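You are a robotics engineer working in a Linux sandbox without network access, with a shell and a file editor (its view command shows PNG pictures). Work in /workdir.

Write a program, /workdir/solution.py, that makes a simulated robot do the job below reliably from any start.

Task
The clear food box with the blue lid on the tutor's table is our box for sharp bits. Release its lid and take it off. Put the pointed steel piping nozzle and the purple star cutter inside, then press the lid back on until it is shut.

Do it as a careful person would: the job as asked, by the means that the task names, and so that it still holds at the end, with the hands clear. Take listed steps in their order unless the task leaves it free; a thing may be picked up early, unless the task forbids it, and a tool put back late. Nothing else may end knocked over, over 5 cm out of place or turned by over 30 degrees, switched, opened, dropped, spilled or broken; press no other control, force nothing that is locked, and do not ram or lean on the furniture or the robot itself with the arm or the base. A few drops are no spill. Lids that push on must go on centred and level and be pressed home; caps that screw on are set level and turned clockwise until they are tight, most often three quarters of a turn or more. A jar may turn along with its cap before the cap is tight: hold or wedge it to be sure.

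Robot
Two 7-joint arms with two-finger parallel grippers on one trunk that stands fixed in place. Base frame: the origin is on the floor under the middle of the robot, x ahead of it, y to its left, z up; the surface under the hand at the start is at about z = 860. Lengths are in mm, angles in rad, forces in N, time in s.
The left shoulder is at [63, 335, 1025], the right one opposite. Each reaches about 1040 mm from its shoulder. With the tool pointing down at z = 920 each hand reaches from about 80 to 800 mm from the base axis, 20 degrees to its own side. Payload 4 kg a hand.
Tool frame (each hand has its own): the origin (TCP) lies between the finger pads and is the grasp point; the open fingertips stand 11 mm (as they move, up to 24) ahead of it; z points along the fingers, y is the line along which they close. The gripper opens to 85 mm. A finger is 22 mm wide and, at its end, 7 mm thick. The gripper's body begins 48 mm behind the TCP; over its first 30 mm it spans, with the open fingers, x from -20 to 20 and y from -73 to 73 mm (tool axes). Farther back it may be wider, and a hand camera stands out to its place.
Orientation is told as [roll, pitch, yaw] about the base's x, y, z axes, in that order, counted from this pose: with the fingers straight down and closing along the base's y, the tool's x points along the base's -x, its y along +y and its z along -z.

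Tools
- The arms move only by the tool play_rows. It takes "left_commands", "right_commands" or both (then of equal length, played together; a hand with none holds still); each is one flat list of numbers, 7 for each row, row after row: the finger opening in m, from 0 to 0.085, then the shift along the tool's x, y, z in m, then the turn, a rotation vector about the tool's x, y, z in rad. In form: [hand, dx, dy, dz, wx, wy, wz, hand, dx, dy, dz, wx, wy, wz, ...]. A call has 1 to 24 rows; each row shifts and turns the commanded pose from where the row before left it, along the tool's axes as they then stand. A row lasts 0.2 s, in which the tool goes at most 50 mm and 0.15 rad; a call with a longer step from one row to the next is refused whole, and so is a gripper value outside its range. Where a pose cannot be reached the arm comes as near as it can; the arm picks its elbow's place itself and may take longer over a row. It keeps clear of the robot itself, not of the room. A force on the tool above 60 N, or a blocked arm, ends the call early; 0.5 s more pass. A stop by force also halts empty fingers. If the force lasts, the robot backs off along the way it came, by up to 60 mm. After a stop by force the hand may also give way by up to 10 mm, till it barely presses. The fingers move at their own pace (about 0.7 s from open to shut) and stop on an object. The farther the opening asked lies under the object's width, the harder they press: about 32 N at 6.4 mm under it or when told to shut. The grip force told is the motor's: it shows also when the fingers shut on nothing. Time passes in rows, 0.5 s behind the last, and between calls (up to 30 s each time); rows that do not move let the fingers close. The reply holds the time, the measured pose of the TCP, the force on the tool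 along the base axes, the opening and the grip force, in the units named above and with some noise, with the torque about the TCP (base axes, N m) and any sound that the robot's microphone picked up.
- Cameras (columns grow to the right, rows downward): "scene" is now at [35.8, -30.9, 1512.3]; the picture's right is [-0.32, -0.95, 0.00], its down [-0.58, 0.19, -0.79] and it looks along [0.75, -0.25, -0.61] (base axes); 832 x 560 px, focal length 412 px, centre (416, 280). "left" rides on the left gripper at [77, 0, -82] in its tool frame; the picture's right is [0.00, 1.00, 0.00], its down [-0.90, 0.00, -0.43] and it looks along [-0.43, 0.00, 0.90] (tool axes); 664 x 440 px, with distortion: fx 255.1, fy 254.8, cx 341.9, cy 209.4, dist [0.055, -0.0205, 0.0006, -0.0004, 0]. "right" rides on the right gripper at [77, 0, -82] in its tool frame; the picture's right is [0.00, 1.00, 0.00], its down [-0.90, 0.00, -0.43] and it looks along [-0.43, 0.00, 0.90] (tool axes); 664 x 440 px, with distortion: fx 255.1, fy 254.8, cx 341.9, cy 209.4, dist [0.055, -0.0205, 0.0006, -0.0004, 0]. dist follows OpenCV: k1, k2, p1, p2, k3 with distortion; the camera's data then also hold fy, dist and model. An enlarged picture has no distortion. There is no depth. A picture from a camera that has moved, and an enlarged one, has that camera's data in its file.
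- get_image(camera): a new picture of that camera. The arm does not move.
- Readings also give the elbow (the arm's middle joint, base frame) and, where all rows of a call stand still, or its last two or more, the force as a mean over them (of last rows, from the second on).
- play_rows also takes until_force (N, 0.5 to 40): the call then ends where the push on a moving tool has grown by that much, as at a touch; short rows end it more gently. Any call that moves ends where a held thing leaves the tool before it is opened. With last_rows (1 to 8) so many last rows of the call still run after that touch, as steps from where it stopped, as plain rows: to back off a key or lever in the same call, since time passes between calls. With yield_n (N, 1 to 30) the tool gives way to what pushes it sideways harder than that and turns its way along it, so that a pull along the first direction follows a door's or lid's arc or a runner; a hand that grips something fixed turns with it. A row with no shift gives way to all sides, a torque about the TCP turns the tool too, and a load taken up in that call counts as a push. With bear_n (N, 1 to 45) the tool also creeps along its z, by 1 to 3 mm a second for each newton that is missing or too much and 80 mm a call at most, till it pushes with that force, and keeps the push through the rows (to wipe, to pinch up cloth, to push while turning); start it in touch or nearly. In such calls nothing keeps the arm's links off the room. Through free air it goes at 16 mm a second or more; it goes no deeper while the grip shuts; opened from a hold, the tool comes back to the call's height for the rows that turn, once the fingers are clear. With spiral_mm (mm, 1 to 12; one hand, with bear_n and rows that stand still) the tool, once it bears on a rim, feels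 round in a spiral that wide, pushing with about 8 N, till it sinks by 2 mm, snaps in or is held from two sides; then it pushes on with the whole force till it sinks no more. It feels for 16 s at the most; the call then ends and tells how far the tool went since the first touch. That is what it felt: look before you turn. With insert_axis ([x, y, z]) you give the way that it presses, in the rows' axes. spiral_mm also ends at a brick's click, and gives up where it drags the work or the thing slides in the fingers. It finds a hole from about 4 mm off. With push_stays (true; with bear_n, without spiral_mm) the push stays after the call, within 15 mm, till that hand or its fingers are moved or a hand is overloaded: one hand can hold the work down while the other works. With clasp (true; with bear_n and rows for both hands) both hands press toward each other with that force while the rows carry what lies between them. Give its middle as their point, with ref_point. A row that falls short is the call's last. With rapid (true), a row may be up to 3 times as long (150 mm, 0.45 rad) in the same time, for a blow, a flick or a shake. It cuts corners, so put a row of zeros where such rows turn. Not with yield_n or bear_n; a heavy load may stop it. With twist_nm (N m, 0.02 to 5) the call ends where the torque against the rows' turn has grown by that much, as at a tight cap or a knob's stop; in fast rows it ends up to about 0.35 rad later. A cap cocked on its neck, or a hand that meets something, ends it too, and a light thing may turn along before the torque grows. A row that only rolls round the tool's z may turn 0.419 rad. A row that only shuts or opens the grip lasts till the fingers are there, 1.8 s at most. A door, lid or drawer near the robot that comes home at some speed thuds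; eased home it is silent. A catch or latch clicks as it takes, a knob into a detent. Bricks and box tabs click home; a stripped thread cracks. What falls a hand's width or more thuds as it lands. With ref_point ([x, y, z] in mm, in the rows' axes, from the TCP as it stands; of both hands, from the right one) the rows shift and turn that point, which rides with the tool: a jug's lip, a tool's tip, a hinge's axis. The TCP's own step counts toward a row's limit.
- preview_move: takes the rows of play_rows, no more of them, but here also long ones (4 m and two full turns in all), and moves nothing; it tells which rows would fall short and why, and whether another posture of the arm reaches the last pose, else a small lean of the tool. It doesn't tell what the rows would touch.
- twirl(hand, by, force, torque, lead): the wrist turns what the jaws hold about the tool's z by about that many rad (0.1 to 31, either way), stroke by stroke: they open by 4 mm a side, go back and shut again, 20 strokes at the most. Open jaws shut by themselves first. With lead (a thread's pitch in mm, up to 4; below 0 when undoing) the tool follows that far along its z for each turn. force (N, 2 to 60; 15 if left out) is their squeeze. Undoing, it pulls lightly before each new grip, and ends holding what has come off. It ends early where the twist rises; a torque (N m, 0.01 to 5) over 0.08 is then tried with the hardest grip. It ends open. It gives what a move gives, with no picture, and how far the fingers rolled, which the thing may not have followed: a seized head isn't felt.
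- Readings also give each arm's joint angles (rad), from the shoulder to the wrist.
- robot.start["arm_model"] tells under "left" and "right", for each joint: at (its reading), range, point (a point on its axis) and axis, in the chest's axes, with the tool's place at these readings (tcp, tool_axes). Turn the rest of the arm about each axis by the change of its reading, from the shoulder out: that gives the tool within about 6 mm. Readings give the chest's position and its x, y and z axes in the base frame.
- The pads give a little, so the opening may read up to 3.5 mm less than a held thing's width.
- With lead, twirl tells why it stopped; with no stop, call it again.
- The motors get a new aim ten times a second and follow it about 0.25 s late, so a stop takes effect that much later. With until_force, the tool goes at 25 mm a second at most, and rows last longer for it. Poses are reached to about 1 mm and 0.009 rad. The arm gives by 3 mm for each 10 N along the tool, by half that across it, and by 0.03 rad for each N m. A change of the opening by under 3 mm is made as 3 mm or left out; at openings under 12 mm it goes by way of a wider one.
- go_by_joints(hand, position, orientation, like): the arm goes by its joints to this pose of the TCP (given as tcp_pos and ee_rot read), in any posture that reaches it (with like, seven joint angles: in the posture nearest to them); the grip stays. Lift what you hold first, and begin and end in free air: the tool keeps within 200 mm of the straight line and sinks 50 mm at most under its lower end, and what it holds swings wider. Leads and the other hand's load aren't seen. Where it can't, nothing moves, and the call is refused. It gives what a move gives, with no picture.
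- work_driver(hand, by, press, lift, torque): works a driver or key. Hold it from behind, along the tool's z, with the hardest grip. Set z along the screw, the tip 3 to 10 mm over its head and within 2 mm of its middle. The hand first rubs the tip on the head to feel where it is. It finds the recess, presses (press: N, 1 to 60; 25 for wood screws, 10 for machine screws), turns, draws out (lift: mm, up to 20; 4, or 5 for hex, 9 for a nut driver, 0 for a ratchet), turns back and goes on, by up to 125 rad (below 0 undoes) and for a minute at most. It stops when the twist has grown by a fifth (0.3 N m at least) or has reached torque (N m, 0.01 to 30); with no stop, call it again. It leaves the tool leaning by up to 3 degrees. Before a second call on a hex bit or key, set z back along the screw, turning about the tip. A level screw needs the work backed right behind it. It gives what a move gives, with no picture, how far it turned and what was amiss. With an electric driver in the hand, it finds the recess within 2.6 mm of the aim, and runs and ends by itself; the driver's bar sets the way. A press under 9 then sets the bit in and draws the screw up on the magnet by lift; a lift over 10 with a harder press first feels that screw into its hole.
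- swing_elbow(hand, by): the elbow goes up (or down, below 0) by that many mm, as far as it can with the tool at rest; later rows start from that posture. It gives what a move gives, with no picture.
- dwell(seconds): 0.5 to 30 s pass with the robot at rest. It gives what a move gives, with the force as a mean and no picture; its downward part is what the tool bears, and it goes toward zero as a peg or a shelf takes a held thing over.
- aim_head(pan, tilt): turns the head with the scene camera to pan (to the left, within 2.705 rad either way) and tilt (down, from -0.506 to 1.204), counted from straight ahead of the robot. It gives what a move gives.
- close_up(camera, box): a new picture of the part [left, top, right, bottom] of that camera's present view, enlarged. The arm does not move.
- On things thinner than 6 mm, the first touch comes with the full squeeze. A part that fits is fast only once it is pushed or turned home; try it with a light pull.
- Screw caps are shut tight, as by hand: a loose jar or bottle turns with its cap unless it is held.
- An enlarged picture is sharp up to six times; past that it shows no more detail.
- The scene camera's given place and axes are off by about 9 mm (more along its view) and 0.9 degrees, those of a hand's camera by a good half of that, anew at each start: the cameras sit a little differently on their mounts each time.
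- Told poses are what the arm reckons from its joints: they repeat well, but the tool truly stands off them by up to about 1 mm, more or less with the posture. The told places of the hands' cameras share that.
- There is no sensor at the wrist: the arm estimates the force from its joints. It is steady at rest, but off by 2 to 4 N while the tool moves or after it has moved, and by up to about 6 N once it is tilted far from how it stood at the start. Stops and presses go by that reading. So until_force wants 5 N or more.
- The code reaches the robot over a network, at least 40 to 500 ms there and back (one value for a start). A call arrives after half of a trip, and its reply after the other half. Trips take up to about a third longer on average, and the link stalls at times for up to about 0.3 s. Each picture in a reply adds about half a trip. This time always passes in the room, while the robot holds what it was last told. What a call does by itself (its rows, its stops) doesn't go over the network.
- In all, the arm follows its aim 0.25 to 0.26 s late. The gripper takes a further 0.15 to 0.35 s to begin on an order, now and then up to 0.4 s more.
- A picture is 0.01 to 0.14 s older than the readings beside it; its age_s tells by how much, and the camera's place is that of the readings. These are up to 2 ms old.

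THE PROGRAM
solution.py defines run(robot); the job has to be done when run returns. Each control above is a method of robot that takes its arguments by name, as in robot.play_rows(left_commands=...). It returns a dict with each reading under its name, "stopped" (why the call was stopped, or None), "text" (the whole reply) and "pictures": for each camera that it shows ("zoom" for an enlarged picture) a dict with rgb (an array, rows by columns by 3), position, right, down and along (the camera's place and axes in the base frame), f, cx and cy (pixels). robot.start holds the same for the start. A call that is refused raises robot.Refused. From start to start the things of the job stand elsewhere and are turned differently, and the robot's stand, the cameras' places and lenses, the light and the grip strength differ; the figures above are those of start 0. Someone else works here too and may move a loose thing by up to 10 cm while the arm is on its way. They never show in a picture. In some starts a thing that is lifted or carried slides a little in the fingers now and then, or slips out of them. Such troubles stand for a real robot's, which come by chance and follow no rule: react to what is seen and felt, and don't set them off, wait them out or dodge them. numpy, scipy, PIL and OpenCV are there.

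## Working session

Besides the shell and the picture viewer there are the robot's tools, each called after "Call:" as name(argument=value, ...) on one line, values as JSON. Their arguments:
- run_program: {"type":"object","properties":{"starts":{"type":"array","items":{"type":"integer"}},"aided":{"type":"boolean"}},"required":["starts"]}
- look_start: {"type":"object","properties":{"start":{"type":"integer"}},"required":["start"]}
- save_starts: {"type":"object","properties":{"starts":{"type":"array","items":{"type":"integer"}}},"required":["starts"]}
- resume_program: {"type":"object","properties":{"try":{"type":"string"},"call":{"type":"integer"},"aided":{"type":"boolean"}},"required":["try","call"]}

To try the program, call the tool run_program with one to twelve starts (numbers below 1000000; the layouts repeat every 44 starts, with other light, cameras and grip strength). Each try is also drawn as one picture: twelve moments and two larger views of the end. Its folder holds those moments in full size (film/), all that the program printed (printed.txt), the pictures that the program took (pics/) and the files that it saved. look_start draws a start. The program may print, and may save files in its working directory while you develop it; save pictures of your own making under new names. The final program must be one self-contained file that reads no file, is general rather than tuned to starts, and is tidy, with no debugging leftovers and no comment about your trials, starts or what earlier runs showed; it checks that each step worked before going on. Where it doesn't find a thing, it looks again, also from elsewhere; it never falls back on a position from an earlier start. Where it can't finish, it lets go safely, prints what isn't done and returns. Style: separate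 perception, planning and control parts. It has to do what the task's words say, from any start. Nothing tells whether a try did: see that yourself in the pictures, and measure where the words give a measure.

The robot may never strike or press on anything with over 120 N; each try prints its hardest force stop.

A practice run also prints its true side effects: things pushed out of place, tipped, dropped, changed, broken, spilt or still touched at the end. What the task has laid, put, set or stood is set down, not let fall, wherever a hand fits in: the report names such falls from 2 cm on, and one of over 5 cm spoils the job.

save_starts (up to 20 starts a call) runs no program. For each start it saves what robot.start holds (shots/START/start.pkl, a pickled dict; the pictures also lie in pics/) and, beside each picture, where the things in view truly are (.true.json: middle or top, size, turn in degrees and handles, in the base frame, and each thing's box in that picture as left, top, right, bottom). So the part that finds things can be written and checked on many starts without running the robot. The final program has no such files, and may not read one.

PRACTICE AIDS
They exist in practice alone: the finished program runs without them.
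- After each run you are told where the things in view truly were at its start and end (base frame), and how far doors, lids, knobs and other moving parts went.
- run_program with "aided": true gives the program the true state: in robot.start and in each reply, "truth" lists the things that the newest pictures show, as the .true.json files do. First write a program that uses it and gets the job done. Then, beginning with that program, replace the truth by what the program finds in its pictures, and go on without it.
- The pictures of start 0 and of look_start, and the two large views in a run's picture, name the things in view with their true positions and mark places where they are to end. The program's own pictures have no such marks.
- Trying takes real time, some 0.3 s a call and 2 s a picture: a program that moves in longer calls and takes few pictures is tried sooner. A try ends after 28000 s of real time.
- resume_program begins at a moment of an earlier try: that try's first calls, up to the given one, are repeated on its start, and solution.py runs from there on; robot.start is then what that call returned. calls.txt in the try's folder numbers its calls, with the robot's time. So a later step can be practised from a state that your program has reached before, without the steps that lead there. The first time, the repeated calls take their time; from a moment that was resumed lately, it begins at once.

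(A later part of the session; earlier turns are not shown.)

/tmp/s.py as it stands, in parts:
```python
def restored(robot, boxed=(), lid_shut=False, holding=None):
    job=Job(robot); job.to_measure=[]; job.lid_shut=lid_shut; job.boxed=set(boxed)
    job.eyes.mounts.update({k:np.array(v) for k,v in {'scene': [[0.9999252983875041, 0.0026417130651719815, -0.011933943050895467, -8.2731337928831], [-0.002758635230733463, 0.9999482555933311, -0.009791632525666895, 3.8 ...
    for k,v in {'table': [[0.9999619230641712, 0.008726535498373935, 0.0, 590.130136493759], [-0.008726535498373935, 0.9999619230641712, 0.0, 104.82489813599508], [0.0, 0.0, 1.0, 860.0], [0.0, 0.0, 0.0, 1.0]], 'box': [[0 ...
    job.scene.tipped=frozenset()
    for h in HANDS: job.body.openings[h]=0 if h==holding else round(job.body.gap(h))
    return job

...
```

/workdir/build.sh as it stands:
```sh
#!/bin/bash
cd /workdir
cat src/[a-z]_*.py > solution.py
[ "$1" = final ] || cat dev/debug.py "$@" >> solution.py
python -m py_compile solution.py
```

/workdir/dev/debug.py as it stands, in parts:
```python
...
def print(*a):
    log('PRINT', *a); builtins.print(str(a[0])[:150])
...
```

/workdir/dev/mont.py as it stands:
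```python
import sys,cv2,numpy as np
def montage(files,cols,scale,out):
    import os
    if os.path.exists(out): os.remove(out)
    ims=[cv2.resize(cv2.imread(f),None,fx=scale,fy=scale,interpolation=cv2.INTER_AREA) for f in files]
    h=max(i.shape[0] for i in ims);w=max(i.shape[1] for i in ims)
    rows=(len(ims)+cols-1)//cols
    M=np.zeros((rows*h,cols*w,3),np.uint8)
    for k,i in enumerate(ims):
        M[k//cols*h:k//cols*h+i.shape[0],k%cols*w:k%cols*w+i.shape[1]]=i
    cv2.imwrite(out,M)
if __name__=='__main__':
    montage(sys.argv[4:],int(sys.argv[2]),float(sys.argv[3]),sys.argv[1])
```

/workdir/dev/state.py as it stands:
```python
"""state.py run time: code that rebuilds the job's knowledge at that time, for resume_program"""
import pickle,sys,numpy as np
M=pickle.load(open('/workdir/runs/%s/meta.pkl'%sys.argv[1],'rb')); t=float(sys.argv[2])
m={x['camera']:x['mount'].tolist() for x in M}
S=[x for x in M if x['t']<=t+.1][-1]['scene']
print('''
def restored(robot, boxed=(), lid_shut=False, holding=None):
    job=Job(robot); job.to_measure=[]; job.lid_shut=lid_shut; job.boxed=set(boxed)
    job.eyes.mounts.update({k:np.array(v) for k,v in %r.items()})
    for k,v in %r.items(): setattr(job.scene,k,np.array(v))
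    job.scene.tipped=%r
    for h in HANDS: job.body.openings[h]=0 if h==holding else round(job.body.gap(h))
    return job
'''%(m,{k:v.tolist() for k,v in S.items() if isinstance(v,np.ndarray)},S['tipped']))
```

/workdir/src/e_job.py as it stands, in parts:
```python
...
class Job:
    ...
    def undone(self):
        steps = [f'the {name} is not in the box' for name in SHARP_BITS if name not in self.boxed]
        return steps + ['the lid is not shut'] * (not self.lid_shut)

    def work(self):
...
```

```bash
cd /workdir && ./lg 048_start107 200 | grep -v 'fit ' | cut -c1-170 | head -70
```

```text
   0.0 >> survey #0
   0.0  =  lid scene (620.0 -78.6 893.0 y-107.4 t39.1)  truth None
   0.0 >> park_lid #2
   0.0 >> slide #2
 283.2    #3 play r 1  [358.3, -579.7, 1221.1] [-0.003, 0.14, 2.44] F [1.1, 0.6, -2.0] gap 85.2  
 286.5  -  plan right cost 0.7 None [0.31, 0.53, 0.0, 1.25, -0.22, 1.15, 0.81] [0.29, 0.53, -0.02, 1.25, -0.2, 1.14, 0.8]
 286.5  =  lid right (621.5 -80.9 890.6 y-109.7 t39.6)  truth ([616.0, -81.0, 898.0], 70.0, 40, 286)
 288.9    #7 play r 1  [602.4, -92.9, 1027.3] [0.002, 0.302, -2.093] F [0.0, -0.5, -2.2] gap 0.0  
 290.8    #8 play r 6  [610.4, -81.2, 943.2] [0.021, 0.248, -2.128] F [0.1, 1.1, -0.3] gap 0.0  
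 294.4    #9 play r 23 {'until_force': 5.0} [610.3, -82.5, 927.9] [0.023, 0.246, -2.127] F [0.1, 1.8, 1.6] gap 0.0 STOP stopped in row 15 (right hand): the force on the t
 296.2    #10 play r 13 {'until_force': 5.0} [610.7, -82.7, 927.8] [0.023, 0.246, -2.127] F [-0.2, 1.0, 1.8] gap 0.0 STOP stopped in row 5 (right hand): the force on the 
 301.4    #11 play r 23 {'bear_n': 10.0} [616.7, 42.6, 904.1] [0.031, 0.253, -2.128] F [-0.9, -0.9, 9.5] gap 0.0  
 303.7    #12 play r 9  [608.9, 38.6, 936.7] [0.016, 0.243, -2.131] F [0.2, 1.7, -1.6] gap 0.0  
 305.5    #13 play r 6  [605.1, 33.1, 1026.1] [0.017, 0.244, -2.122] F [0.3, 1.9, -3.1] gap 0.0  
 310.4 >> survey #15
 310.4  =  lid scene (648.9 -9.2 870.0 y-119.7 t0.0)  truth ([647.0, -14.0, 878.0], 61.0, 0, 308)
 310.4  =  box scene (694.7 -146.6 860.0 y85.1 t0.0)  truth ([688.0, -148.0, 890.0], 86.0, 0, 310)
 310.4 >> put_lid_on #19
 315.1    #20 play r 1  [358.2, -579.6, 1221.0] [0.0, 0.141, 2.442] F [1.4, 0.9, -2.1] gap 85.2  
 318.5  -  plan right cost 0.1 None [0.37, 0.5, -0.0, 1.38, 0.2, 0.87, -0.47] [0.37, 0.51, -0.0, 1.38, 0.2, 0.87, -0.47]
 318.5  =  box right (688.7 -146.6 860.0 y85.1 t0.0)  truth ([688.0, -148.0, 890.0], 86.0, 0, 318)
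 318.5 >> take_lid #23
 321.7    #24 play r 1  [654.0, -146.8, 1012.7] [-0.002, 0.423, 3.138] F [0.5, 1.1, -0.9] gap 28.9  
 326.5  -  plan right cost 2.5 (688.7 -146.6 913.0 y-94.9 t0.0) [0.87, 0.93, -0.5, 1.33, 1.34, 1.54, -0.69] [0.89, 0.92, -0.46, 1.34, 1.31, 1.51, -0.69]
 326.5  =  lid right (647.4 -11.9 870.0 y-119.7 t0.0)  truth ([647.0, -14.0, 878.0], 61.0, 0, 326)
 329.1    #29 play r 6  [584.9, 23.6, 894.0] [0.97, 0.0, -2.089] F [-0.3, 1.9, -0.1] gap 28.9  
 329.9    #30 play r 1  [583.5, 23.7, 895.7] [0.97, 0.002, -2.088] F [0.3, 0.9, 0.0] gap 28.9  
 331.2    #31 play r 4  [584.5, 24.6, 891.1] [0.97, 0.0, -2.088] F [0.2, 0.2, 3.7] gap 28.3  
 334.6    #32 play r 14  [600.9, 15.6, 891.1] [0.969, 0.0, -2.087] F [-4.0, 2.9, 4.7] gap 28.3  
 336.0    #33 play r 1  [602.7, 14.1, 889.3] [0.972, -0.007, -2.087] F [-0.9, -0.5, 1.2] gap 20.4  
 337.1    #34 play r 3  [602.6, 14.3, 902.0] [0.972, -0.005, -2.087] F [0.7, -0.2, -3.0] gap 20.4  
 337.1  =  in hand [ 1.  -0.7  1.   0.9  0.1  0. ] (652.2 -15.1 884.2 y-119.6 t1.0) ([651.0, -16.0, 892.0], 61.0, 0, 337)
 339.0    #36 play r 5  [602.3, 14.0, 962.2] [0.972, -0.005, -2.087] F [0.2, 0.4, -1.3] gap 20.4  
 341.9    #37 play r 11  [618.6, -139.4, 958.3] [1.225, -0.002, -1.66] F [0.4, 1.1, 0.0] gap 20.4  
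 341.9  =  in hand [-0.6  0.7 -0.4 -0.7 -0.3 -0. ] (679.4 -145.3 955.3 y-95.2 t14.8) ([676.0, -146.0, 963.0], 85.0, 15, 342)
 341.9 >> hook_lid #38
 343.2    #39 play r 2  [618.4, -140.6, 948.9] [1.238, 0.007, -1.653] F [-0.3, 1.4, 1.3] gap 20.4  
 344.0    #40 play r 1  [617.7, -140.2, 948.1] [1.238, 0.007, -1.661] F [-0.1, 0.9, 0.6] gap 20.4  
 347.0    #41 play r 13 {'until_force': 5.0} [617.5, -140.6, 934.6] [1.243, -0.002, -1.658] F [0.2, -0.4, 0.5] gap 20.4 STOP stopped in row 12 (right hand): the force on 
 348.6    #42 play r 4 {'until_force': 5.0} [618.2, -139.6, 933.1] [1.236, 0.002, -1.653] F [0.8, 0.7, 0.5] gap 20.8 STOP stopped in row 4 (right hand): the force on the 
 349.6    #43 play r 2  [617.9, -139.5, 942.3] [1.234, 0.003, -1.653] F [-0.6, 0.8, -0.8] gap 20.8  
 350.6    #44 play r 2  [617.8, -143.0, 949.5] [1.234, 0.003, -1.653] F [1.7, 1.5, -1.3] gap 20.8  
 351.4    #45 play r 1  [619.0, -142.4, 948.5] [1.243, 0.005, -1.661] F [-0.2, 0.8, 0.5] gap 20.8  
 354.6    #46 play r 13 {'until_force': 5.0} [617.2, -142.6, 929.5] [1.232, 0.003, -1.653] F [1.0, 2.3, 1.7] gap 20.8  
 354.6 >> seat_lid right #46
 358.6    #47 play r 17  [638.2, -143.6, 937.6] [0.97, 0.006, -1.654] F [-2.0, 0.8, 4.4] gap 20.4  
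 360.2    #48 play r 5 {'until_force': 5.0} [639.1, -144.0, 934.2] [0.96, 0.01, -1.651] F [-2.1, 0.5, 6.5] gap 20.4  
 361.6    #49 play r 1  [639.0, -144.2, 934.0] [0.958, 0.012, -1.651] F [-0.2, 1.5, 0.0] gap 29.2  
 363.6    #50 play r 7  [619.3, -143.5, 930.1] [0.946, 0.002, -1.651] F [2.1, 1.4, 0.5] gap 29.6  
 365.4    #51 play r 6  [558.4, -138.7, 974.0] [0.942, 0.004, -1.655] F [1.8, 0.7, -0.3] gap 29.2  
 372.3 >> survey #53
 372.3  =  lid scene (682.8 -146.6 919.6 y-93.5 t7.6)  truth ([682.0, -148.0, 928.0], 88.0, 10, 365)
 372.3 >> press_lid #55
 375.0    #56 play r 1  [357.8, -580.0, 1221.5] [0.0, 0.142, 2.442] F [1.6, -0.1, -2.3] gap 85.2  
 378.2  -  plan right cost 0.3 None [0.28, 0.72, -0.0, 0.77, -0.01, 1.5, 0.07] [0.27, 0.72, -0.02, 0.77, 0.0, 1.5, 0.06]
 378.2  =  lid right (683.4 -146.3 919.2 y-92.1 t9.7)  truth ([682.0, -148.0, 928.0], 88.0, 10, 378)
 378.2 >> park_lid #59
 378.2 >> take_lid #59
 386.2    #61 play l 1  [358.3, 579.3, 1221.2] [-0.002, 0.143, -2.445] F [-0.5, -0.8, 0.7] gap 29.2  
 393.0  -  plan left cost 1.8 (694.8 68.9 870.0 y-70.0 t0.0) [0.87, 0.85, -0.5, 1.62, 1.77, 1.28, -0.69] [0.89, 0.84, -0.47, 1.62, 1.75, 1.26, -0.69]
 393.0  =  lid left (684.1 -149.5 919.6 y-89.4 t9.7)  truth ([682.0, -148.0, 928.0], 88.0, 10, 393)
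 395.6    #66 play l 6  [604.5, -150.6, 927.8] [-1.133, -0.052, 1.576] F [-1.0, 5.8, 4.6] gap 29.2  
 395.6  =  lid left (686.1 -149.2 919.3 y-88.4 t11.0)  truth ([682.0, -148.0, 928.0], 88.0, 10, 396)
 396.9    #68 play l 1  [610.1, -152.2, 930.4] [-1.157, -0.058, 1.6] F [-0.7, 5.5, 4.4] gap 29.2  
 397.7    #69 play l 1  [611.2, -150.9, 930.2] [-1.157, -0.058, 1.599] F [-0.7, 5.2, 4.6] gap 29.2  
 398.9    #70 play l 3  [610.6, -152.7, 926.2] [-1.152, -0.053, 1.599] F [0.4, 5.9, 5.4] gap 29.2  
 402.3    #71 play l 14  [630.9, -151.1, 929.5] [-1.152, -0.053, 1.599] F [-1.6, 4.4, 3.8] gap 29.2  
 403.5    #72 play l 1  [631.0, -151.0, 931.8] [-1.161, -0.054, 1.601] F [-1.3, 5.9, 7.0] gap 20.4  
 405.2    #73 play l 2  [631.0, -149.6, 932.4] [-1.231, -0.006, 1.595] F [-0.7, 4.7, 3.5] gap 20.0  
 406.9    #74 play l 2  [621.2, -150.7, 932.3] [-1.244, 0.0, 1.604] F [-0.5, 5.0, 4.8] gap 20.0  
```

```bash
cd /workdir && ./lg 048_start107 200 | grep -v 'fit ' | cut -c1-170 | sed -n 70,140p; ls runs/048_start107/pics/*.png | head -50 | xargs -n1 basename | tr '\n' ' '
```

```text
 406.9    #74 play l 2  [621.2, -150.7, 932.3] [-1.244, 0.0, 1.604] F [-0.5, 5.0, 4.8] gap 20.0  
 408.7    #75 play l 6  [621.7, -150.7, 961.3] [-1.243, 0.002, 1.597] F [-1.8, 6.7, 4.1] gap 20.0  
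 408.7 >> lay_lid_down left #75
 408.7  =  in hand [ 1.9 -2.2 -5.2 -7.2  0.6 -0. ] (682.2 -151.0 953.2 y-88.4 t8.4) ([676.0, -149.0, 962.0], 87.0, 7, 409)
 410.1    #77 play l 1  [621.9, -150.3, 956.2] [-1.243, 0.002, 1.596] F [-1.1, 7.0, 4.9] gap 20.0  
 413.4    #78 play l 14  [638.6, 50.6, 961.8] [-1.092, 0.01, 1.922] F [-1.7, 4.4, 3.4] gap 20.0  
 416.6    #79 play l 13 {'until_force': 8.0} [638.9, 50.7, 897.7] [-1.1, 0.012, 1.921] F [-0.6, 5.2, 3.2] gap 20.0  
 418.9    #80 play l 8 {'until_force': 5.0} [639.6, 50.8, 890.9] [-1.096, 0.009, 1.915] F [-1.4, 6.0, 3.5] gap 20.0 STOP stopped in row 8 (left hand): the force on the to
 420.3    #81 play l 4 {'until_force': 5.0} [639.1, 50.7, 887.7] [-1.106, 0.007, 1.92] F [-0.5, 4.4, 8.0] gap 20.4  
 421.8    #82 play l 2  [641.7, 52.9, 889.8] [-1.098, 0.012, 1.921] F [-0.2, 6.8, 5.4] gap 28.3  
 423.8    #83 play l 7  [621.4, 45.2, 889.8] [-1.096, 0.01, 1.92] F [-0.3, 5.5, 6.1] gap 28.9  
 425.6    #84 play l 6  [559.0, 22.9, 923.8] [-1.094, 0.012, 1.918] F [-0.3, 5.5, 3.5] gap 28.9  
 431.8 >> survey #86
 431.8  =  lid scene (691.7 74.7 870.0 y-74.2 t0.0)  truth ([688.0, 69.0, 878.0], 106.0, 0, 426)
 431.8  =  box scene (689.2 -134.2 860.0 y-110.4 t0.0)  truth ([684.0, -137.0, 890.0], 70.0, 0, 432)
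 431.8 >> put_lid_on #90
 436.5    #91 play l 1  [358.0, 579.0, 1221.0] [-0.004, 0.139, -2.445] F [-0.6, -1.0, 0.5] gap 85.2  
 442.1  -  plan left cost 0.3 None [0.77, 0.72, -0.0, 1.1, 0.36, 0.85, -0.68] [0.77, 0.72, -0.0, 1.09, 0.36, 0.85, -0.68]
 442.1  =  box left (685.0 -136.9 860.0 y-109.8 t0.0)  truth ([684.0, -137.0, 890.0], 70.0, 0, 442)
 442.1 >> take_lid #95
 445.5    #96 play l 1  [637.2, -120.4, 1004.6] [0.0, 0.569, 2.876] F [-1.2, 2.1, 2.9] gap 29.2  
 450.6  -  plan left cost 2.2 (685.0 -136.9 913.0 y-109.8 t0.0) [0.63, 0.72, -0.5, 1.84, 1.58, 1.2, -0.8] [0.65, 0.71, -0.47, 1.84, 1.57, 1.18, -0.8]
 450.6  =  lid left (688.8 69.6 870.0 y-73.9 t0.0)  truth ([688.0, 69.0, 878.0], 106.0, 0, 451)
 453.0    #101 play l 5  [619.6, 49.6, 894.4] [-0.97, 0.0, 1.851] F [-0.9, 3.5, 4.1] gap 28.9  
 453.8    #102 play l 1  [619.4, 49.7, 894.1] [-0.97, 0.0, 1.851] F [-0.9, 3.5, 3.8] gap 28.9  
 455.0    #103 play l 3  [618.3, 48.4, 891.2] [-0.97, 0.0, 1.851] F [-0.7, 3.5, 5.1] gap 28.9  
 458.6    #104 play l 15  [638.5, 55.7, 890.8] [-0.969, 0.0, 1.852] F [-3.9, 3.2, 6.6] gap 28.9  
 459.8    #105 play l 1  [638.9, 56.9, 889.9] [-0.97, -0.009, 1.861] F [-1.6, 4.5, 3.4] gap 20.8  
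 461.0    #106 play l 3  [639.5, 56.4, 903.6] [-0.97, -0.007, 1.861] F [-0.9, 3.8, 2.3] gap 20.8  
 461.0  =  in hand [ 1.8  1.6 -0.7  1.4  0.1 -0. ] (697.4 71.9 884.0 y-73.4 t1.5) ([695.0, 71.0, 893.0], 105.0, 0, 461)
 463.0    #108 play l 5  [639.3, 56.3, 964.3] [-0.976, -0.004, 1.861] F [-1.1, 3.6, 3.9] gap 20.4  
 466.0    #109 play l 12  [615.3, -109.8, 959.7] [-1.21, 0.003, 1.22] F [-0.4, 6.0, 4.2] gap 20.4  
 466.0  =  in hand [ 0.9 -0.2 -0.3 -2.6  0.2 -0. ] (673.3 -134.0 954.6 y-110.0 t12.5) ([669.0, -132.0, 964.0], 68.0, 13, 466)
 466.0 >> hook_lid #110
 468.2    #111 play l 3  [618.7, -109.6, 949.3] [-1.263, 0.009, 1.22] F [-1.2, 5.8, 5.8] gap 20.4  
 469.8    #112 play l 1  [616.6, -109.9, 947.6] [-1.26, 0.0, 1.229] F [-0.8, 6.1, 5.0] gap 20.4  
 473.1    #113 play l 13 {'until_force': 5.0} [618.6, -110.4, 928.3] [-1.267, 0.004, 1.222] F [-0.7, 5.7, 6.5] gap 20.4  
 473.1 >> seat_lid left #113
 477.1    #114 play l 17  [637.7, -117.7, 933.3] [-0.995, 0.003, 1.225] F [-1.9, 2.9, 4.9] gap 20.4  
 478.0    #115 play l 2 {'until_force': 5.0} [636.7, -116.0, 932.1] [-0.971, 0.007, 1.227] F [-1.2, 3.0, 4.4] gap 20.4  
 479.2    #116 play l 1  [636.8, -116.9, 932.3] [-0.971, 0.007, 1.225] F [-1.0, 3.1, 5.0] gap 29.2  
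 481.2    #117 play l 7  [618.4, -109.8, 933.2] [-0.972, 0.007, 1.225] F [-0.4, 3.9, 4.9] gap 29.2  
 483.0    #118 play l 6  [560.3, -88.2, 975.4] [-0.97, 0.007, 1.226] F [0.1, 2.8, 4.0] gap 29.2  
 490.3 >> survey #120
 490.3  =  lid scene (686.3 -134.6 917.7 y-111.6 t0.4)  truth ([690.0, -138.0, 921.0], 69.0, 0, 483)
 490.3 >> press_lid #122
 494.8  -  plan right cost 0.4 None [0.29, 0.58, 0.0, 1.07, -0.02, 1.19, 0.06] [0.28, 0.59, -0.02, 1.06, 0.0, 1.19, 0.05]
 494.8  =  lid right (690.3 -136.2 912.2 y-111.3 t0.7)  truth ([690.0, -138.0, 921.0], 69.0, 0, 495)
 497.3    #126 play r 1  [668.3, -140.9, 1055.1] [0.004, 0.298, -2.794] F [0.8, 0.4, -0.8] gap 0.0  
 499.1    #127 play r 6  [684.8, -138.6, 967.8] [-0.014, 0.291, -2.792] F [0.3, 0.3, 0.1] gap 0.0  
 502.8    #128 play r 24 {'until_force': 5.0} [685.0, -138.2, 951.3] [-0.011, 0.288, -2.792] F [-0.1, -0.2, 0.2] gap 0.0 STOP stopped in row 15 (right hand): the force on
 504.3    #129 play r 13 {'until_force': 5.0} [685.0, -138.2, 951.2] [-0.011, 0.288, -2.791] F [1.4, 0.5, 0.9] gap 0.0 STOP stopped in row 5 (right hand): the force on th
 508.1    #130 play r 24 {'until_force': 34.0} [685.4, -137.9, 950.0] [-0.012, 0.3, -2.791] F [0.3, -0.4, 2.7] gap 0.0 STOP stopped in row 16 (right hand): the force on t
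 509.5    #131 play r 4  [683.3, -139.5, 967.0] [-0.007, 0.272, -2.791] F [1.3, 0.9, -2.5] gap 0.0  
 511.3    #132 play r 6  [675.3, -142.9, 1049.2] [-0.004, 0.281, -2.791] F [-0.1, 0.2, -0.3] gap 0.0  
 514.5 >> survey #133
 514.5  =  lid scene (693.0 -135.7 911.0 y-111.5 t0.0)  truth ([691.0, -138.0, 919.0], 69.0, 0, 511)
 514.5 PRINT []
199_scene.png 200_zoom.png 203_right.png 204_zoom.png 215_scene.png 216_zoom.png 217_zoom.png 218_zoom.png 221_right.png 222_zoom.png 226_right.png 227_zoom.png 235_right.png 238_right.png 256_scene.png 257_zoom.png 260_right.png 261_zoom.png 267_left.png 268_zoom.png 270_left.png 279_left.png 291_scene.png 292_zoom.png 293_zoom.png 294_zoom.png 298_left.png 299_zoom.png 303_left.png 304_zoom.png 312_left.png 315_left.png 327_scene.png 328_zoom.png 330_right.png 331_zoom.png 340_scene.png 341_zoom.png 
```

```bash
cd /workdir && P=runs/048_start107/pics; ./py dev/mont.py /tmp/o.png 3 0.75 $P/221_right.png $P/238_right.png $P/260_right.png $P/261_zoom.png $P/267_left.png $P/270_left.png
```

```text
(no output)
```

View /tmp/o.png

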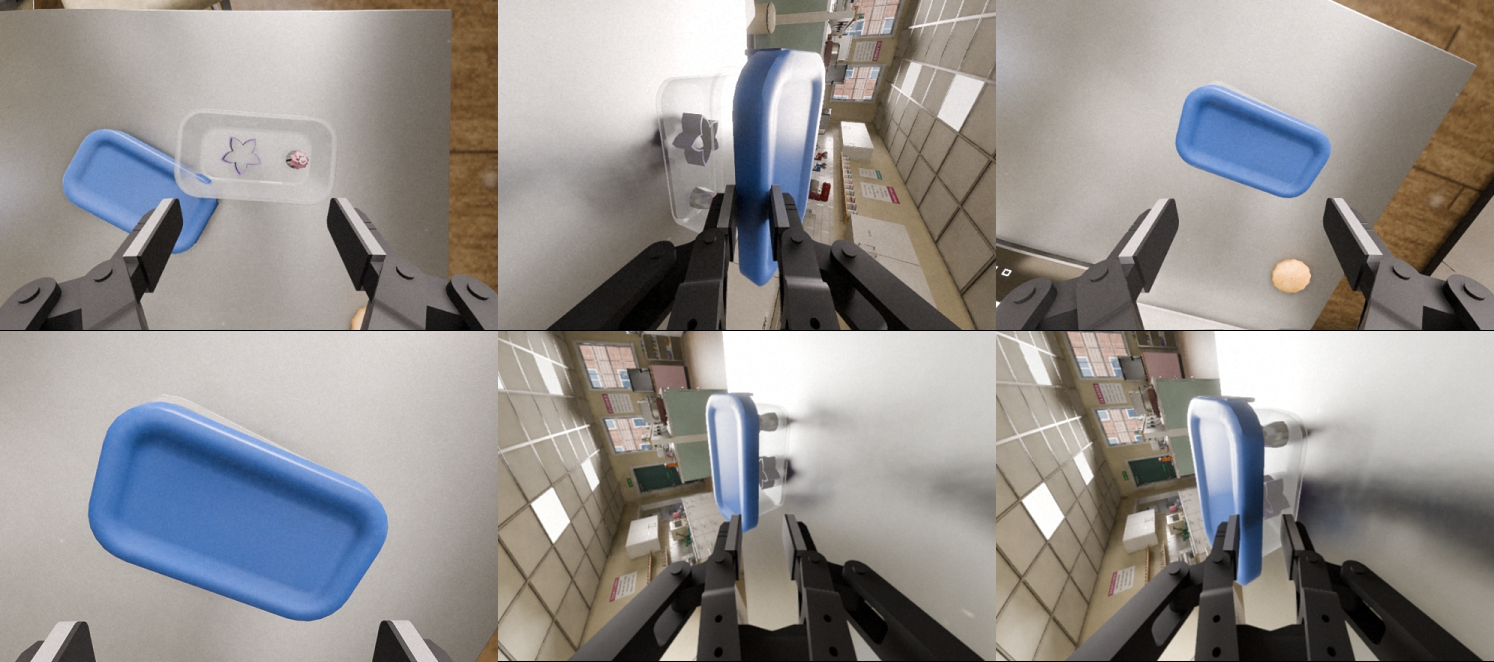

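```bash
cd /workdir && ./py dev/state.py 046_start114 304.2 > /tmp/s.py; cat >> /tmp/s.py <<'E'
ATTEMPTS=8
def run(robot):
    job=restored(robot,('nozzle','star')); job.work(); print(str(job.undone()))
E
./build.sh /tmp/s.py
```

```text
(no output)
```

Call:
resume_program(try="046_start114", call=170, aided=true)

```text
start 114: the program ran to its end; ended at 781 s after 211 calls; force stops 0; side effects: food box was pushed out of place; picture: runs/049_start114/film.png
truly, at the start (base frame, mm): food box middle [590.0, -20.0, 890.0], turned 90.0 degrees; used piping nozzle middle [500.0, 176.0, 881.0], turned -174.0 degrees; star cookie cutter middle [562.0, -327.0, 870.0], turned -102.0 degrees; plain cookie middle [370.0, -170.0, 864.0], turned 90.0 degrees; right tutor socket switch middle [272.0, 77.0, 931.0], turned to -7.0 degrees (shut -7.0, open 7.0); left tutor socket switch middle [272.0, 33.0, 931.0], turned to -7.0 degrees (shut -7.0, open 7.0); lid middle [590.0, -20.0, 919.0], turned 90.0 degrees; two-tier marbled cake middle [525.0, 435.0, 991.0], turned 90.0 degrees
truly, at the end (base frame, mm): food box middle [729.0, -83.0, 890.0], turned 159.0 degrees; used piping nozzle middle [774.0, -90.0, 871.0], turned -172.0 degrees; star cookie cutter middle [588.0, 9.0, 881.0], turned 154.0 degrees; lid middle [729.0, 53.0, 878.0], turned 107.0 degrees; left tutor socket switch middle [272.0, 33.0, 931.0], turned to -7.0 degrees (shut -7.0, open 7.0); right tutor socket switch middle [272.0, 77.0, 931.0], turned to -7.0 degrees (shut -7.0, open 7.0); plain cookie middle [370.0, -170.0, 864.0], turned 90.0 degrees; two-tier marbled cake middle [525.0, 435.0, 991.0], turned 90.0 degrees
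truly, parts that move: right tutor socket switch turns from -7 (shut) to 7 (open) degrees: -7 at the start, -7 to -7 on the way, -7 at the end; left tutor socket switch turns from -7 (shut) to 7 (open) degrees: -7 at the start, -7 to -7 on the way, -7 at the end
Trouble: the left fingers shut to 0 mm instead of 21.
Trouble: the open box is not seen.
Trouble: the open box is not seen.
Trouble: the open box is not seen.
Trouble: the open box is not seen.
Trouble: the open box is not seen.
['the lid is not shut']
```

```bash
cd /workdir && ./lg 049_start114 200 | grep -v 'fit ' | grep -v '#[0-9]* go_b' | cut -c1-170 | head -90
```

```text
   0.0 >> survey #0
   0.0  =  lid scene (649.6 -94.2 889.5 y-126.8 t39.7)  truth None
   0.0 >> park_lid #2
   0.0 >> slide #2
 307.1    #3 play r 1  [358.1, -579.3, 1221.0] [0.002, 0.136, 2.443] F [-0.9, 1.6, 0.3] gap 85.0  
 310.9  -  plan right cost 1.4 None [0.17, 0.55, -0.0, 1.29, -0.4, 1.03, 1.04] [0.18, 0.55, 0.01, 1.29, -0.41, 1.04, 1.04]
 310.9  =  lid right (645.7 -94.0 891.5 y-128.4 t40.7)  truth ([648.0, -96.0, 898.0], 52.0, 41, 311)
 313.6    #7 play r 1  [642.4, -123.2, 1020.6] [-0.004, 0.45, -2.098] F [-0.6, 0.8, 0.2] gap 0.0  
 315.5    #8 play r 6  [647.8, -107.6, 942.1] [-0.019, 0.435, -2.127] F [0.8, 1.3, 0.8] gap 0.0  
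 319.1    #9 play r 23 {'until_force': 5.0} [648.4, -108.5, 927.5] [-0.019, 0.435, -2.129] F [1.9, 0.9, 1.7] gap 0.0 STOP stopped in row 15 (right hand): the force on the
 320.9    #10 play r 13 {'until_force': 5.0} [648.1, -108.7, 925.7] [-0.016, 0.431, -2.128] F [0.5, 0.1, 2.1] gap 0.0 STOP stopped in row 6 (right hand): the force on the
 326.4    #11 play r 24 {'bear_n': 10.0} [739.4, -12.1, 905.1] [-0.021, 0.431, -2.131] F [-2.6, -0.7, 8.1] gap 0.0  
 328.8    #12 play r 9  [731.6, -22.9, 937.6] [-0.023, 0.428, -2.131] F [0.3, 1.0, 0.4] gap 0.0  
 330.7    #13 play r 6  [725.8, -37.6, 1021.9] [-0.019, 0.431, -2.129] F [0.3, 1.6, -0.7] gap 0.0  
 334.1 >> survey #14
 334.1  =  lid scene (685.1 -33.4 890.3 y-115.9 t38.6)  truth ([686.0, -35.0, 898.0], 62.0, 40, 331)
 334.1 >> park_lid #16
 334.1 >> slide #16
 337.3    #17 play l 1  [358.8, 578.8, 1221.2] [-0.005, 0.141, -2.44] F [0.6, -0.4, 0.4] gap 85.0  
 343.0  -  plan left cost 1.4 None [0.55, 0.82, 0.0, 0.72, 0.06, 1.31, -0.21] [0.55, 0.82, -0.02, 0.72, 0.08, 1.31, -0.22]
 343.0  =  lid left (681.1 -32.1 890.6 y-117.8 t39.6)  truth ([686.0, -35.0, 898.0], 62.0, 40, 343)
 345.7    #22 play l 1  [673.9, -29.7, 1024.5] [0.0, 0.299, 2.791] F [-0.6, -0.9, -0.6] gap 0.0  
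 347.6    #23 play l 6  [683.9, -33.2, 944.0] [0.028, 0.283, 2.764] F [0.2, -0.1, 0.4] gap 0.0  
 350.4    #24 play l 24 {'until_force': 5.0} [683.3, -33.4, 934.9] [0.024, 0.281, 2.766] F [-0.4, -1.0, 0.8] gap 0.0 STOP stopped in row 10 (left hand): the force on the 
 352.1    #25 play l 18 {'until_force': 5.0} [683.1, -33.1, 934.4] [0.026, 0.288, 2.768] F [-0.3, -0.6, 1.1] gap 0.0 STOP stopped in row 5 (left hand): the force on the t
 357.5    #26 play l 24 {'bear_n': 10.0} [739.5, 75.0, 903.3] [0.024, 0.281, 2.775] F [-1.6, 0.7, 8.3] gap 0.0  
 360.0    #27 play l 9  [728.3, 75.9, 937.5] [0.028, 0.277, 2.77] F [-0.3, -1.4, -0.9] gap 0.0  
 362.0    #28 play l 6  [719.8, 84.4, 1024.1] [0.028, 0.28, 2.761] F [-1.5, -0.8, -0.9] gap 0.0  
 367.0 >> survey #30
 367.0  =  lid scene (678.0 43.2 870.0 y-92.7 t0.0)  truth ([677.0, 44.0, 878.0], 87.0, 0, 362)
 367.0  =  box scene (583.0 -2.6 860.0 y94.2 t0.0)  truth ([585.0, -1.0, 890.0], 92.0, 0, 367)
 367.0 >> put_lid_on #34
 373.4    #35 play l 1  [357.8, 579.0, 1221.4] [0.0, 0.141, -2.44] F [0.7, 0.3, -0.2] gap 85.0  
 379.5  -  plan left cost 0.2 None [0.75, 0.47, -0.0, 1.44, 0.35, 0.94, -0.92] [0.75, 0.47, -0.0, 1.44, 0.35, 0.94, -0.92]
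 379.5  =  box left (583.6 -0.8 860.0 y93.0 t0.0)  truth ([585.0, -1.0, 890.0], 92.0, 0, 380)
 379.5 >> take_lid #39
 383.2    #40 play l 1  [542.5, -2.8, 1012.3] [0.002, 0.422, -3.14] F [-0.2, 0.2, 0.6] gap 29.7  
 389.6  -  plan left cost 3.2 (583.6 -0.8 913.0 y-87.0 t0.0) [0.51, 0.59, -0.5, 2.15, 1.94, 0.97, -0.92] [0.51, 0.58, -0.5, 2.15, 1.94, 0.98, -0.92]
 389.6  =  lid left (679.3 45.6 870.0 y-93.2 t0.0)  truth ([677.0, 44.0, 878.0], 87.0, 0, 390)
 393.7    #45 play l 6  [606.1, 49.0, 891.5] [-0.96, 0.002, 1.511] F [-1.3, -1.6, 0.6] gap 28.3  
 395.4    #46 play l 1  [607.4, 49.5, 893.5] [-0.969, 0.002, 1.52] F [-1.5, -1.0, -0.6] gap 28.7  
 396.6    #47 play l 3  [606.5, 49.8, 891.4] [-0.976, -0.003, 1.512] F [-1.8, -1.9, 2.1] gap 28.3  
 400.1    #48 play l 14  [625.6, 47.8, 891.3] [-0.97, -0.002, 1.52] F [-4.0, -0.5, 4.4] gap 28.3  
 401.4    #49 play l 1  [626.7, 48.9, 890.0] [-0.97, -0.002, 1.52] F [-1.5, -2.3, 0.3] gap 0.0  
 401.4 PRINT Trouble: the left fingers shut to 0 mm instead of 21.
 401.4 >> let_go #49
 404.6    #50 play l 13  [573.3, 51.1, 926.8] [-0.97, -0.002, 1.518] F [0.0, -0.8, -0.6] gap 0.0  
 405.9    #51 play l 3  [572.7, 50.5, 957.2] [-0.97, -0.002, 1.518] F [-1.8, -0.6, -0.3] gap 0.0  
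 413.1 >> survey #53
 413.1  =  lid scene (730.2 52.8 870.0 y-73.1 t0.0)  truth ([729.0, 53.0, 878.0], 107.0, 0, 406)
 413.1  =  box scene (653.7 47.4 860.0 y107.4 t0.0)  truth ([729.0, -83.0, 890.0], 159.0, 0, 413)
 413.1 >> put_lid_on #57
 418.9    #58 play l 1  [357.9, 579.1, 1221.3] [0.0, 0.141, -2.438] F [0.6, 0.5, -0.2] gap 85.0  
 424.7  -  plan left cost 0.2 None [0.58, 0.53, 0.0, 1.35, 0.28, 0.93, -0.71] [0.58, 0.53, -0.01, 1.34, 0.29, 0.93, -0.72]
 424.7  =  box left False  truth ([729.0, -83.0, 890.0], 159.0, 0, 425)
 429.0  -  plan left cost 0.3 None [0.74, 0.42, 0.0, 1.82, 1.09, 0.56, -1.6] [0.75, 0.42, 0.02, 1.82, 1.07, 0.55, -1.58]
 429.0  =  box left False  truth ([729.0, -83.0, 890.0], 159.0, 0, 429)
 433.4  -  plan left cost 0.4 None [0.89, 0.86, 0.0, 0.97, 0.77, 1.45, -1.83] [0.91, 0.86, 0.04, 0.98, 0.74, 1.44, -1.82]
 433.4  =  box left False  truth ([729.0, -83.0, 890.0], 159.0, 0, 433)
 442.6  -  plan left cost 0.5 None [0.19, 0.51, 0.0, 1.48, 2.56, -0.85, -1.96] [0.23, 0.5, 0.07, 1.49, 2.51, -0.86, -1.92]
 442.6  =  box left False  truth ([729.0, -83.0, 890.0], 159.0, 0, 443)
 455.9    #72 play r 1  [358.0, -579.3, 1221.1] [0.003, 0.143, 2.442] F [-1.4, 1.9, -0.4] gap 85.0  
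 461.2  -  plan right cost 0.2 None [0.72, 0.67, 0.0, 1.09, 0.31, 1.08, -0.83] [0.72, 0.67, 0.0, 1.1, 0.31, 1.07, -0.83]
 461.2  =  box right False  truth ([729.0, -83.0, 890.0], 159.0, 0, 461)
 465.1  -  plan right cost 0.3 None [0.88, 0.55, -0.0, 1.58, 0.97, 0.71, -1.55] [0.91, 0.56, 0.04, 1.58, 0.95, 0.7, -1.54]
 465.1  =  box right False  truth ([729.0, -83.0, 890.0], 159.0, 0, 465)
 471.6  -  plan right cost 0.2 None [0.28, 0.52, 0.0, 1.64, 2.15, -0.62, -1.64] [0.32, 0.52, 0.06, 1.65, 2.11, -0.64, -1.62]
 471.6  =  box right False  truth ([729.0, -83.0, 890.0], 159.0, 0, 472)
 479.9  -  plan right cost 0.9 None [0.88, 0.86, -0.0, 0.81, 0.57, 1.39, -1.49] [0.88, 0.86, -0.01, 0.82, 0.58, 1.39, -1.49]
 479.9  =  box right False  truth ([729.0, -83.0, 890.0], 159.0, 0, 480)
 479.9 PRINT Trouble: the open box is not seen.
 479.9 >> let_go #83
 486.7 >> survey #85
 486.7  =  lid scene (730.2 52.8 870.0 y-73.1 t0.0)  truth ([729.0, 53.0, 878.0], 107.0, 0, 480)
 486.7  =  box scene (653.7 47.4 860.0 y107.4 t0.0)  truth ([729.0, -83.0, 890.0], 159.0, 0, 487)
 486.7 >> put_lid_on #89
 495.6  -  plan left cost 0.2 None [0.64, 0.6, -0.0, 1.22, 0.37, 1.08, -1.04] [0.65, 0.6, 0.01, 1.22, 0.37, 1.08, -1.04]
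 495.6  =  box left False  truth ([729.0, -83.0, 890.0], 159.0, 0, 496)
 502.2  -  plan left cost 0.3 None [0.83, 0.47, 0.0, 2.02, 1.72, 0.67, -2.32] [0.82, 0.47, -0.02, 2.02, 1.72, 0.68, -2.32]
 502.2  =  box left False  truth ([729.0, -83.0, 890.0], 159.0, 0, 502)
 506.8  -  plan left cost 0.4 None [0.89, 0.86, 0.0, 0.97, 0.77, 1.45, -1.83] [0.9, 0.86, 0.03, 0.98, 0.76, 1.44, -1.83]
 506.8  =  box left False  truth ([729.0, -83.0, 890.0], 159.0, 0, 507)
 517.6  -  plan left cost 0.5 None [0.13, 0.62, 0.0, 1.28, 2.54, -1.09, -1.71] [0.16, 0.62, 0.06, 1.28, 2.51, -1.1, -1.69]
 517.6  =  box left False  truth ([729.0, -83.0, 890.0], 159.0, 0, 518)
 534.4  -  plan right cost 0.2 None [0.66, 0.61, -0.0, 1.2, 0.19, 0.95, -0.48] [0.66, 0.61, 0.01, 1.2, 0.19, 0.95, -0.48]
 534.4  =  box right False  truth ([729.0, -83.0, 890.0], 159.0, 0, 534)
 541.9  -  plan right cost 0.3 None [0.65, 0.65, -0.5, 1.75, 1.63, 1.02, -2.13] [0.66, 0.65, -0.48, 1.75, 1.61, 1.01, -2.12]
 541.9  =  box right False  truth ([729.0, -83.0, 890.0], 159.0, 0, 542)
 549.3  -  plan right cost 0.2 None [0.28, 0.52, 0.0, 1.64, 2.15, -0.62, -1.64] [0.28, 0.52, 0.01, 1.65, 2.14, -0.62, -1.63]
 549.3  =  box right False  truth ([729.0, -83.0, 890.0], 159.0, 0, 549)
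```

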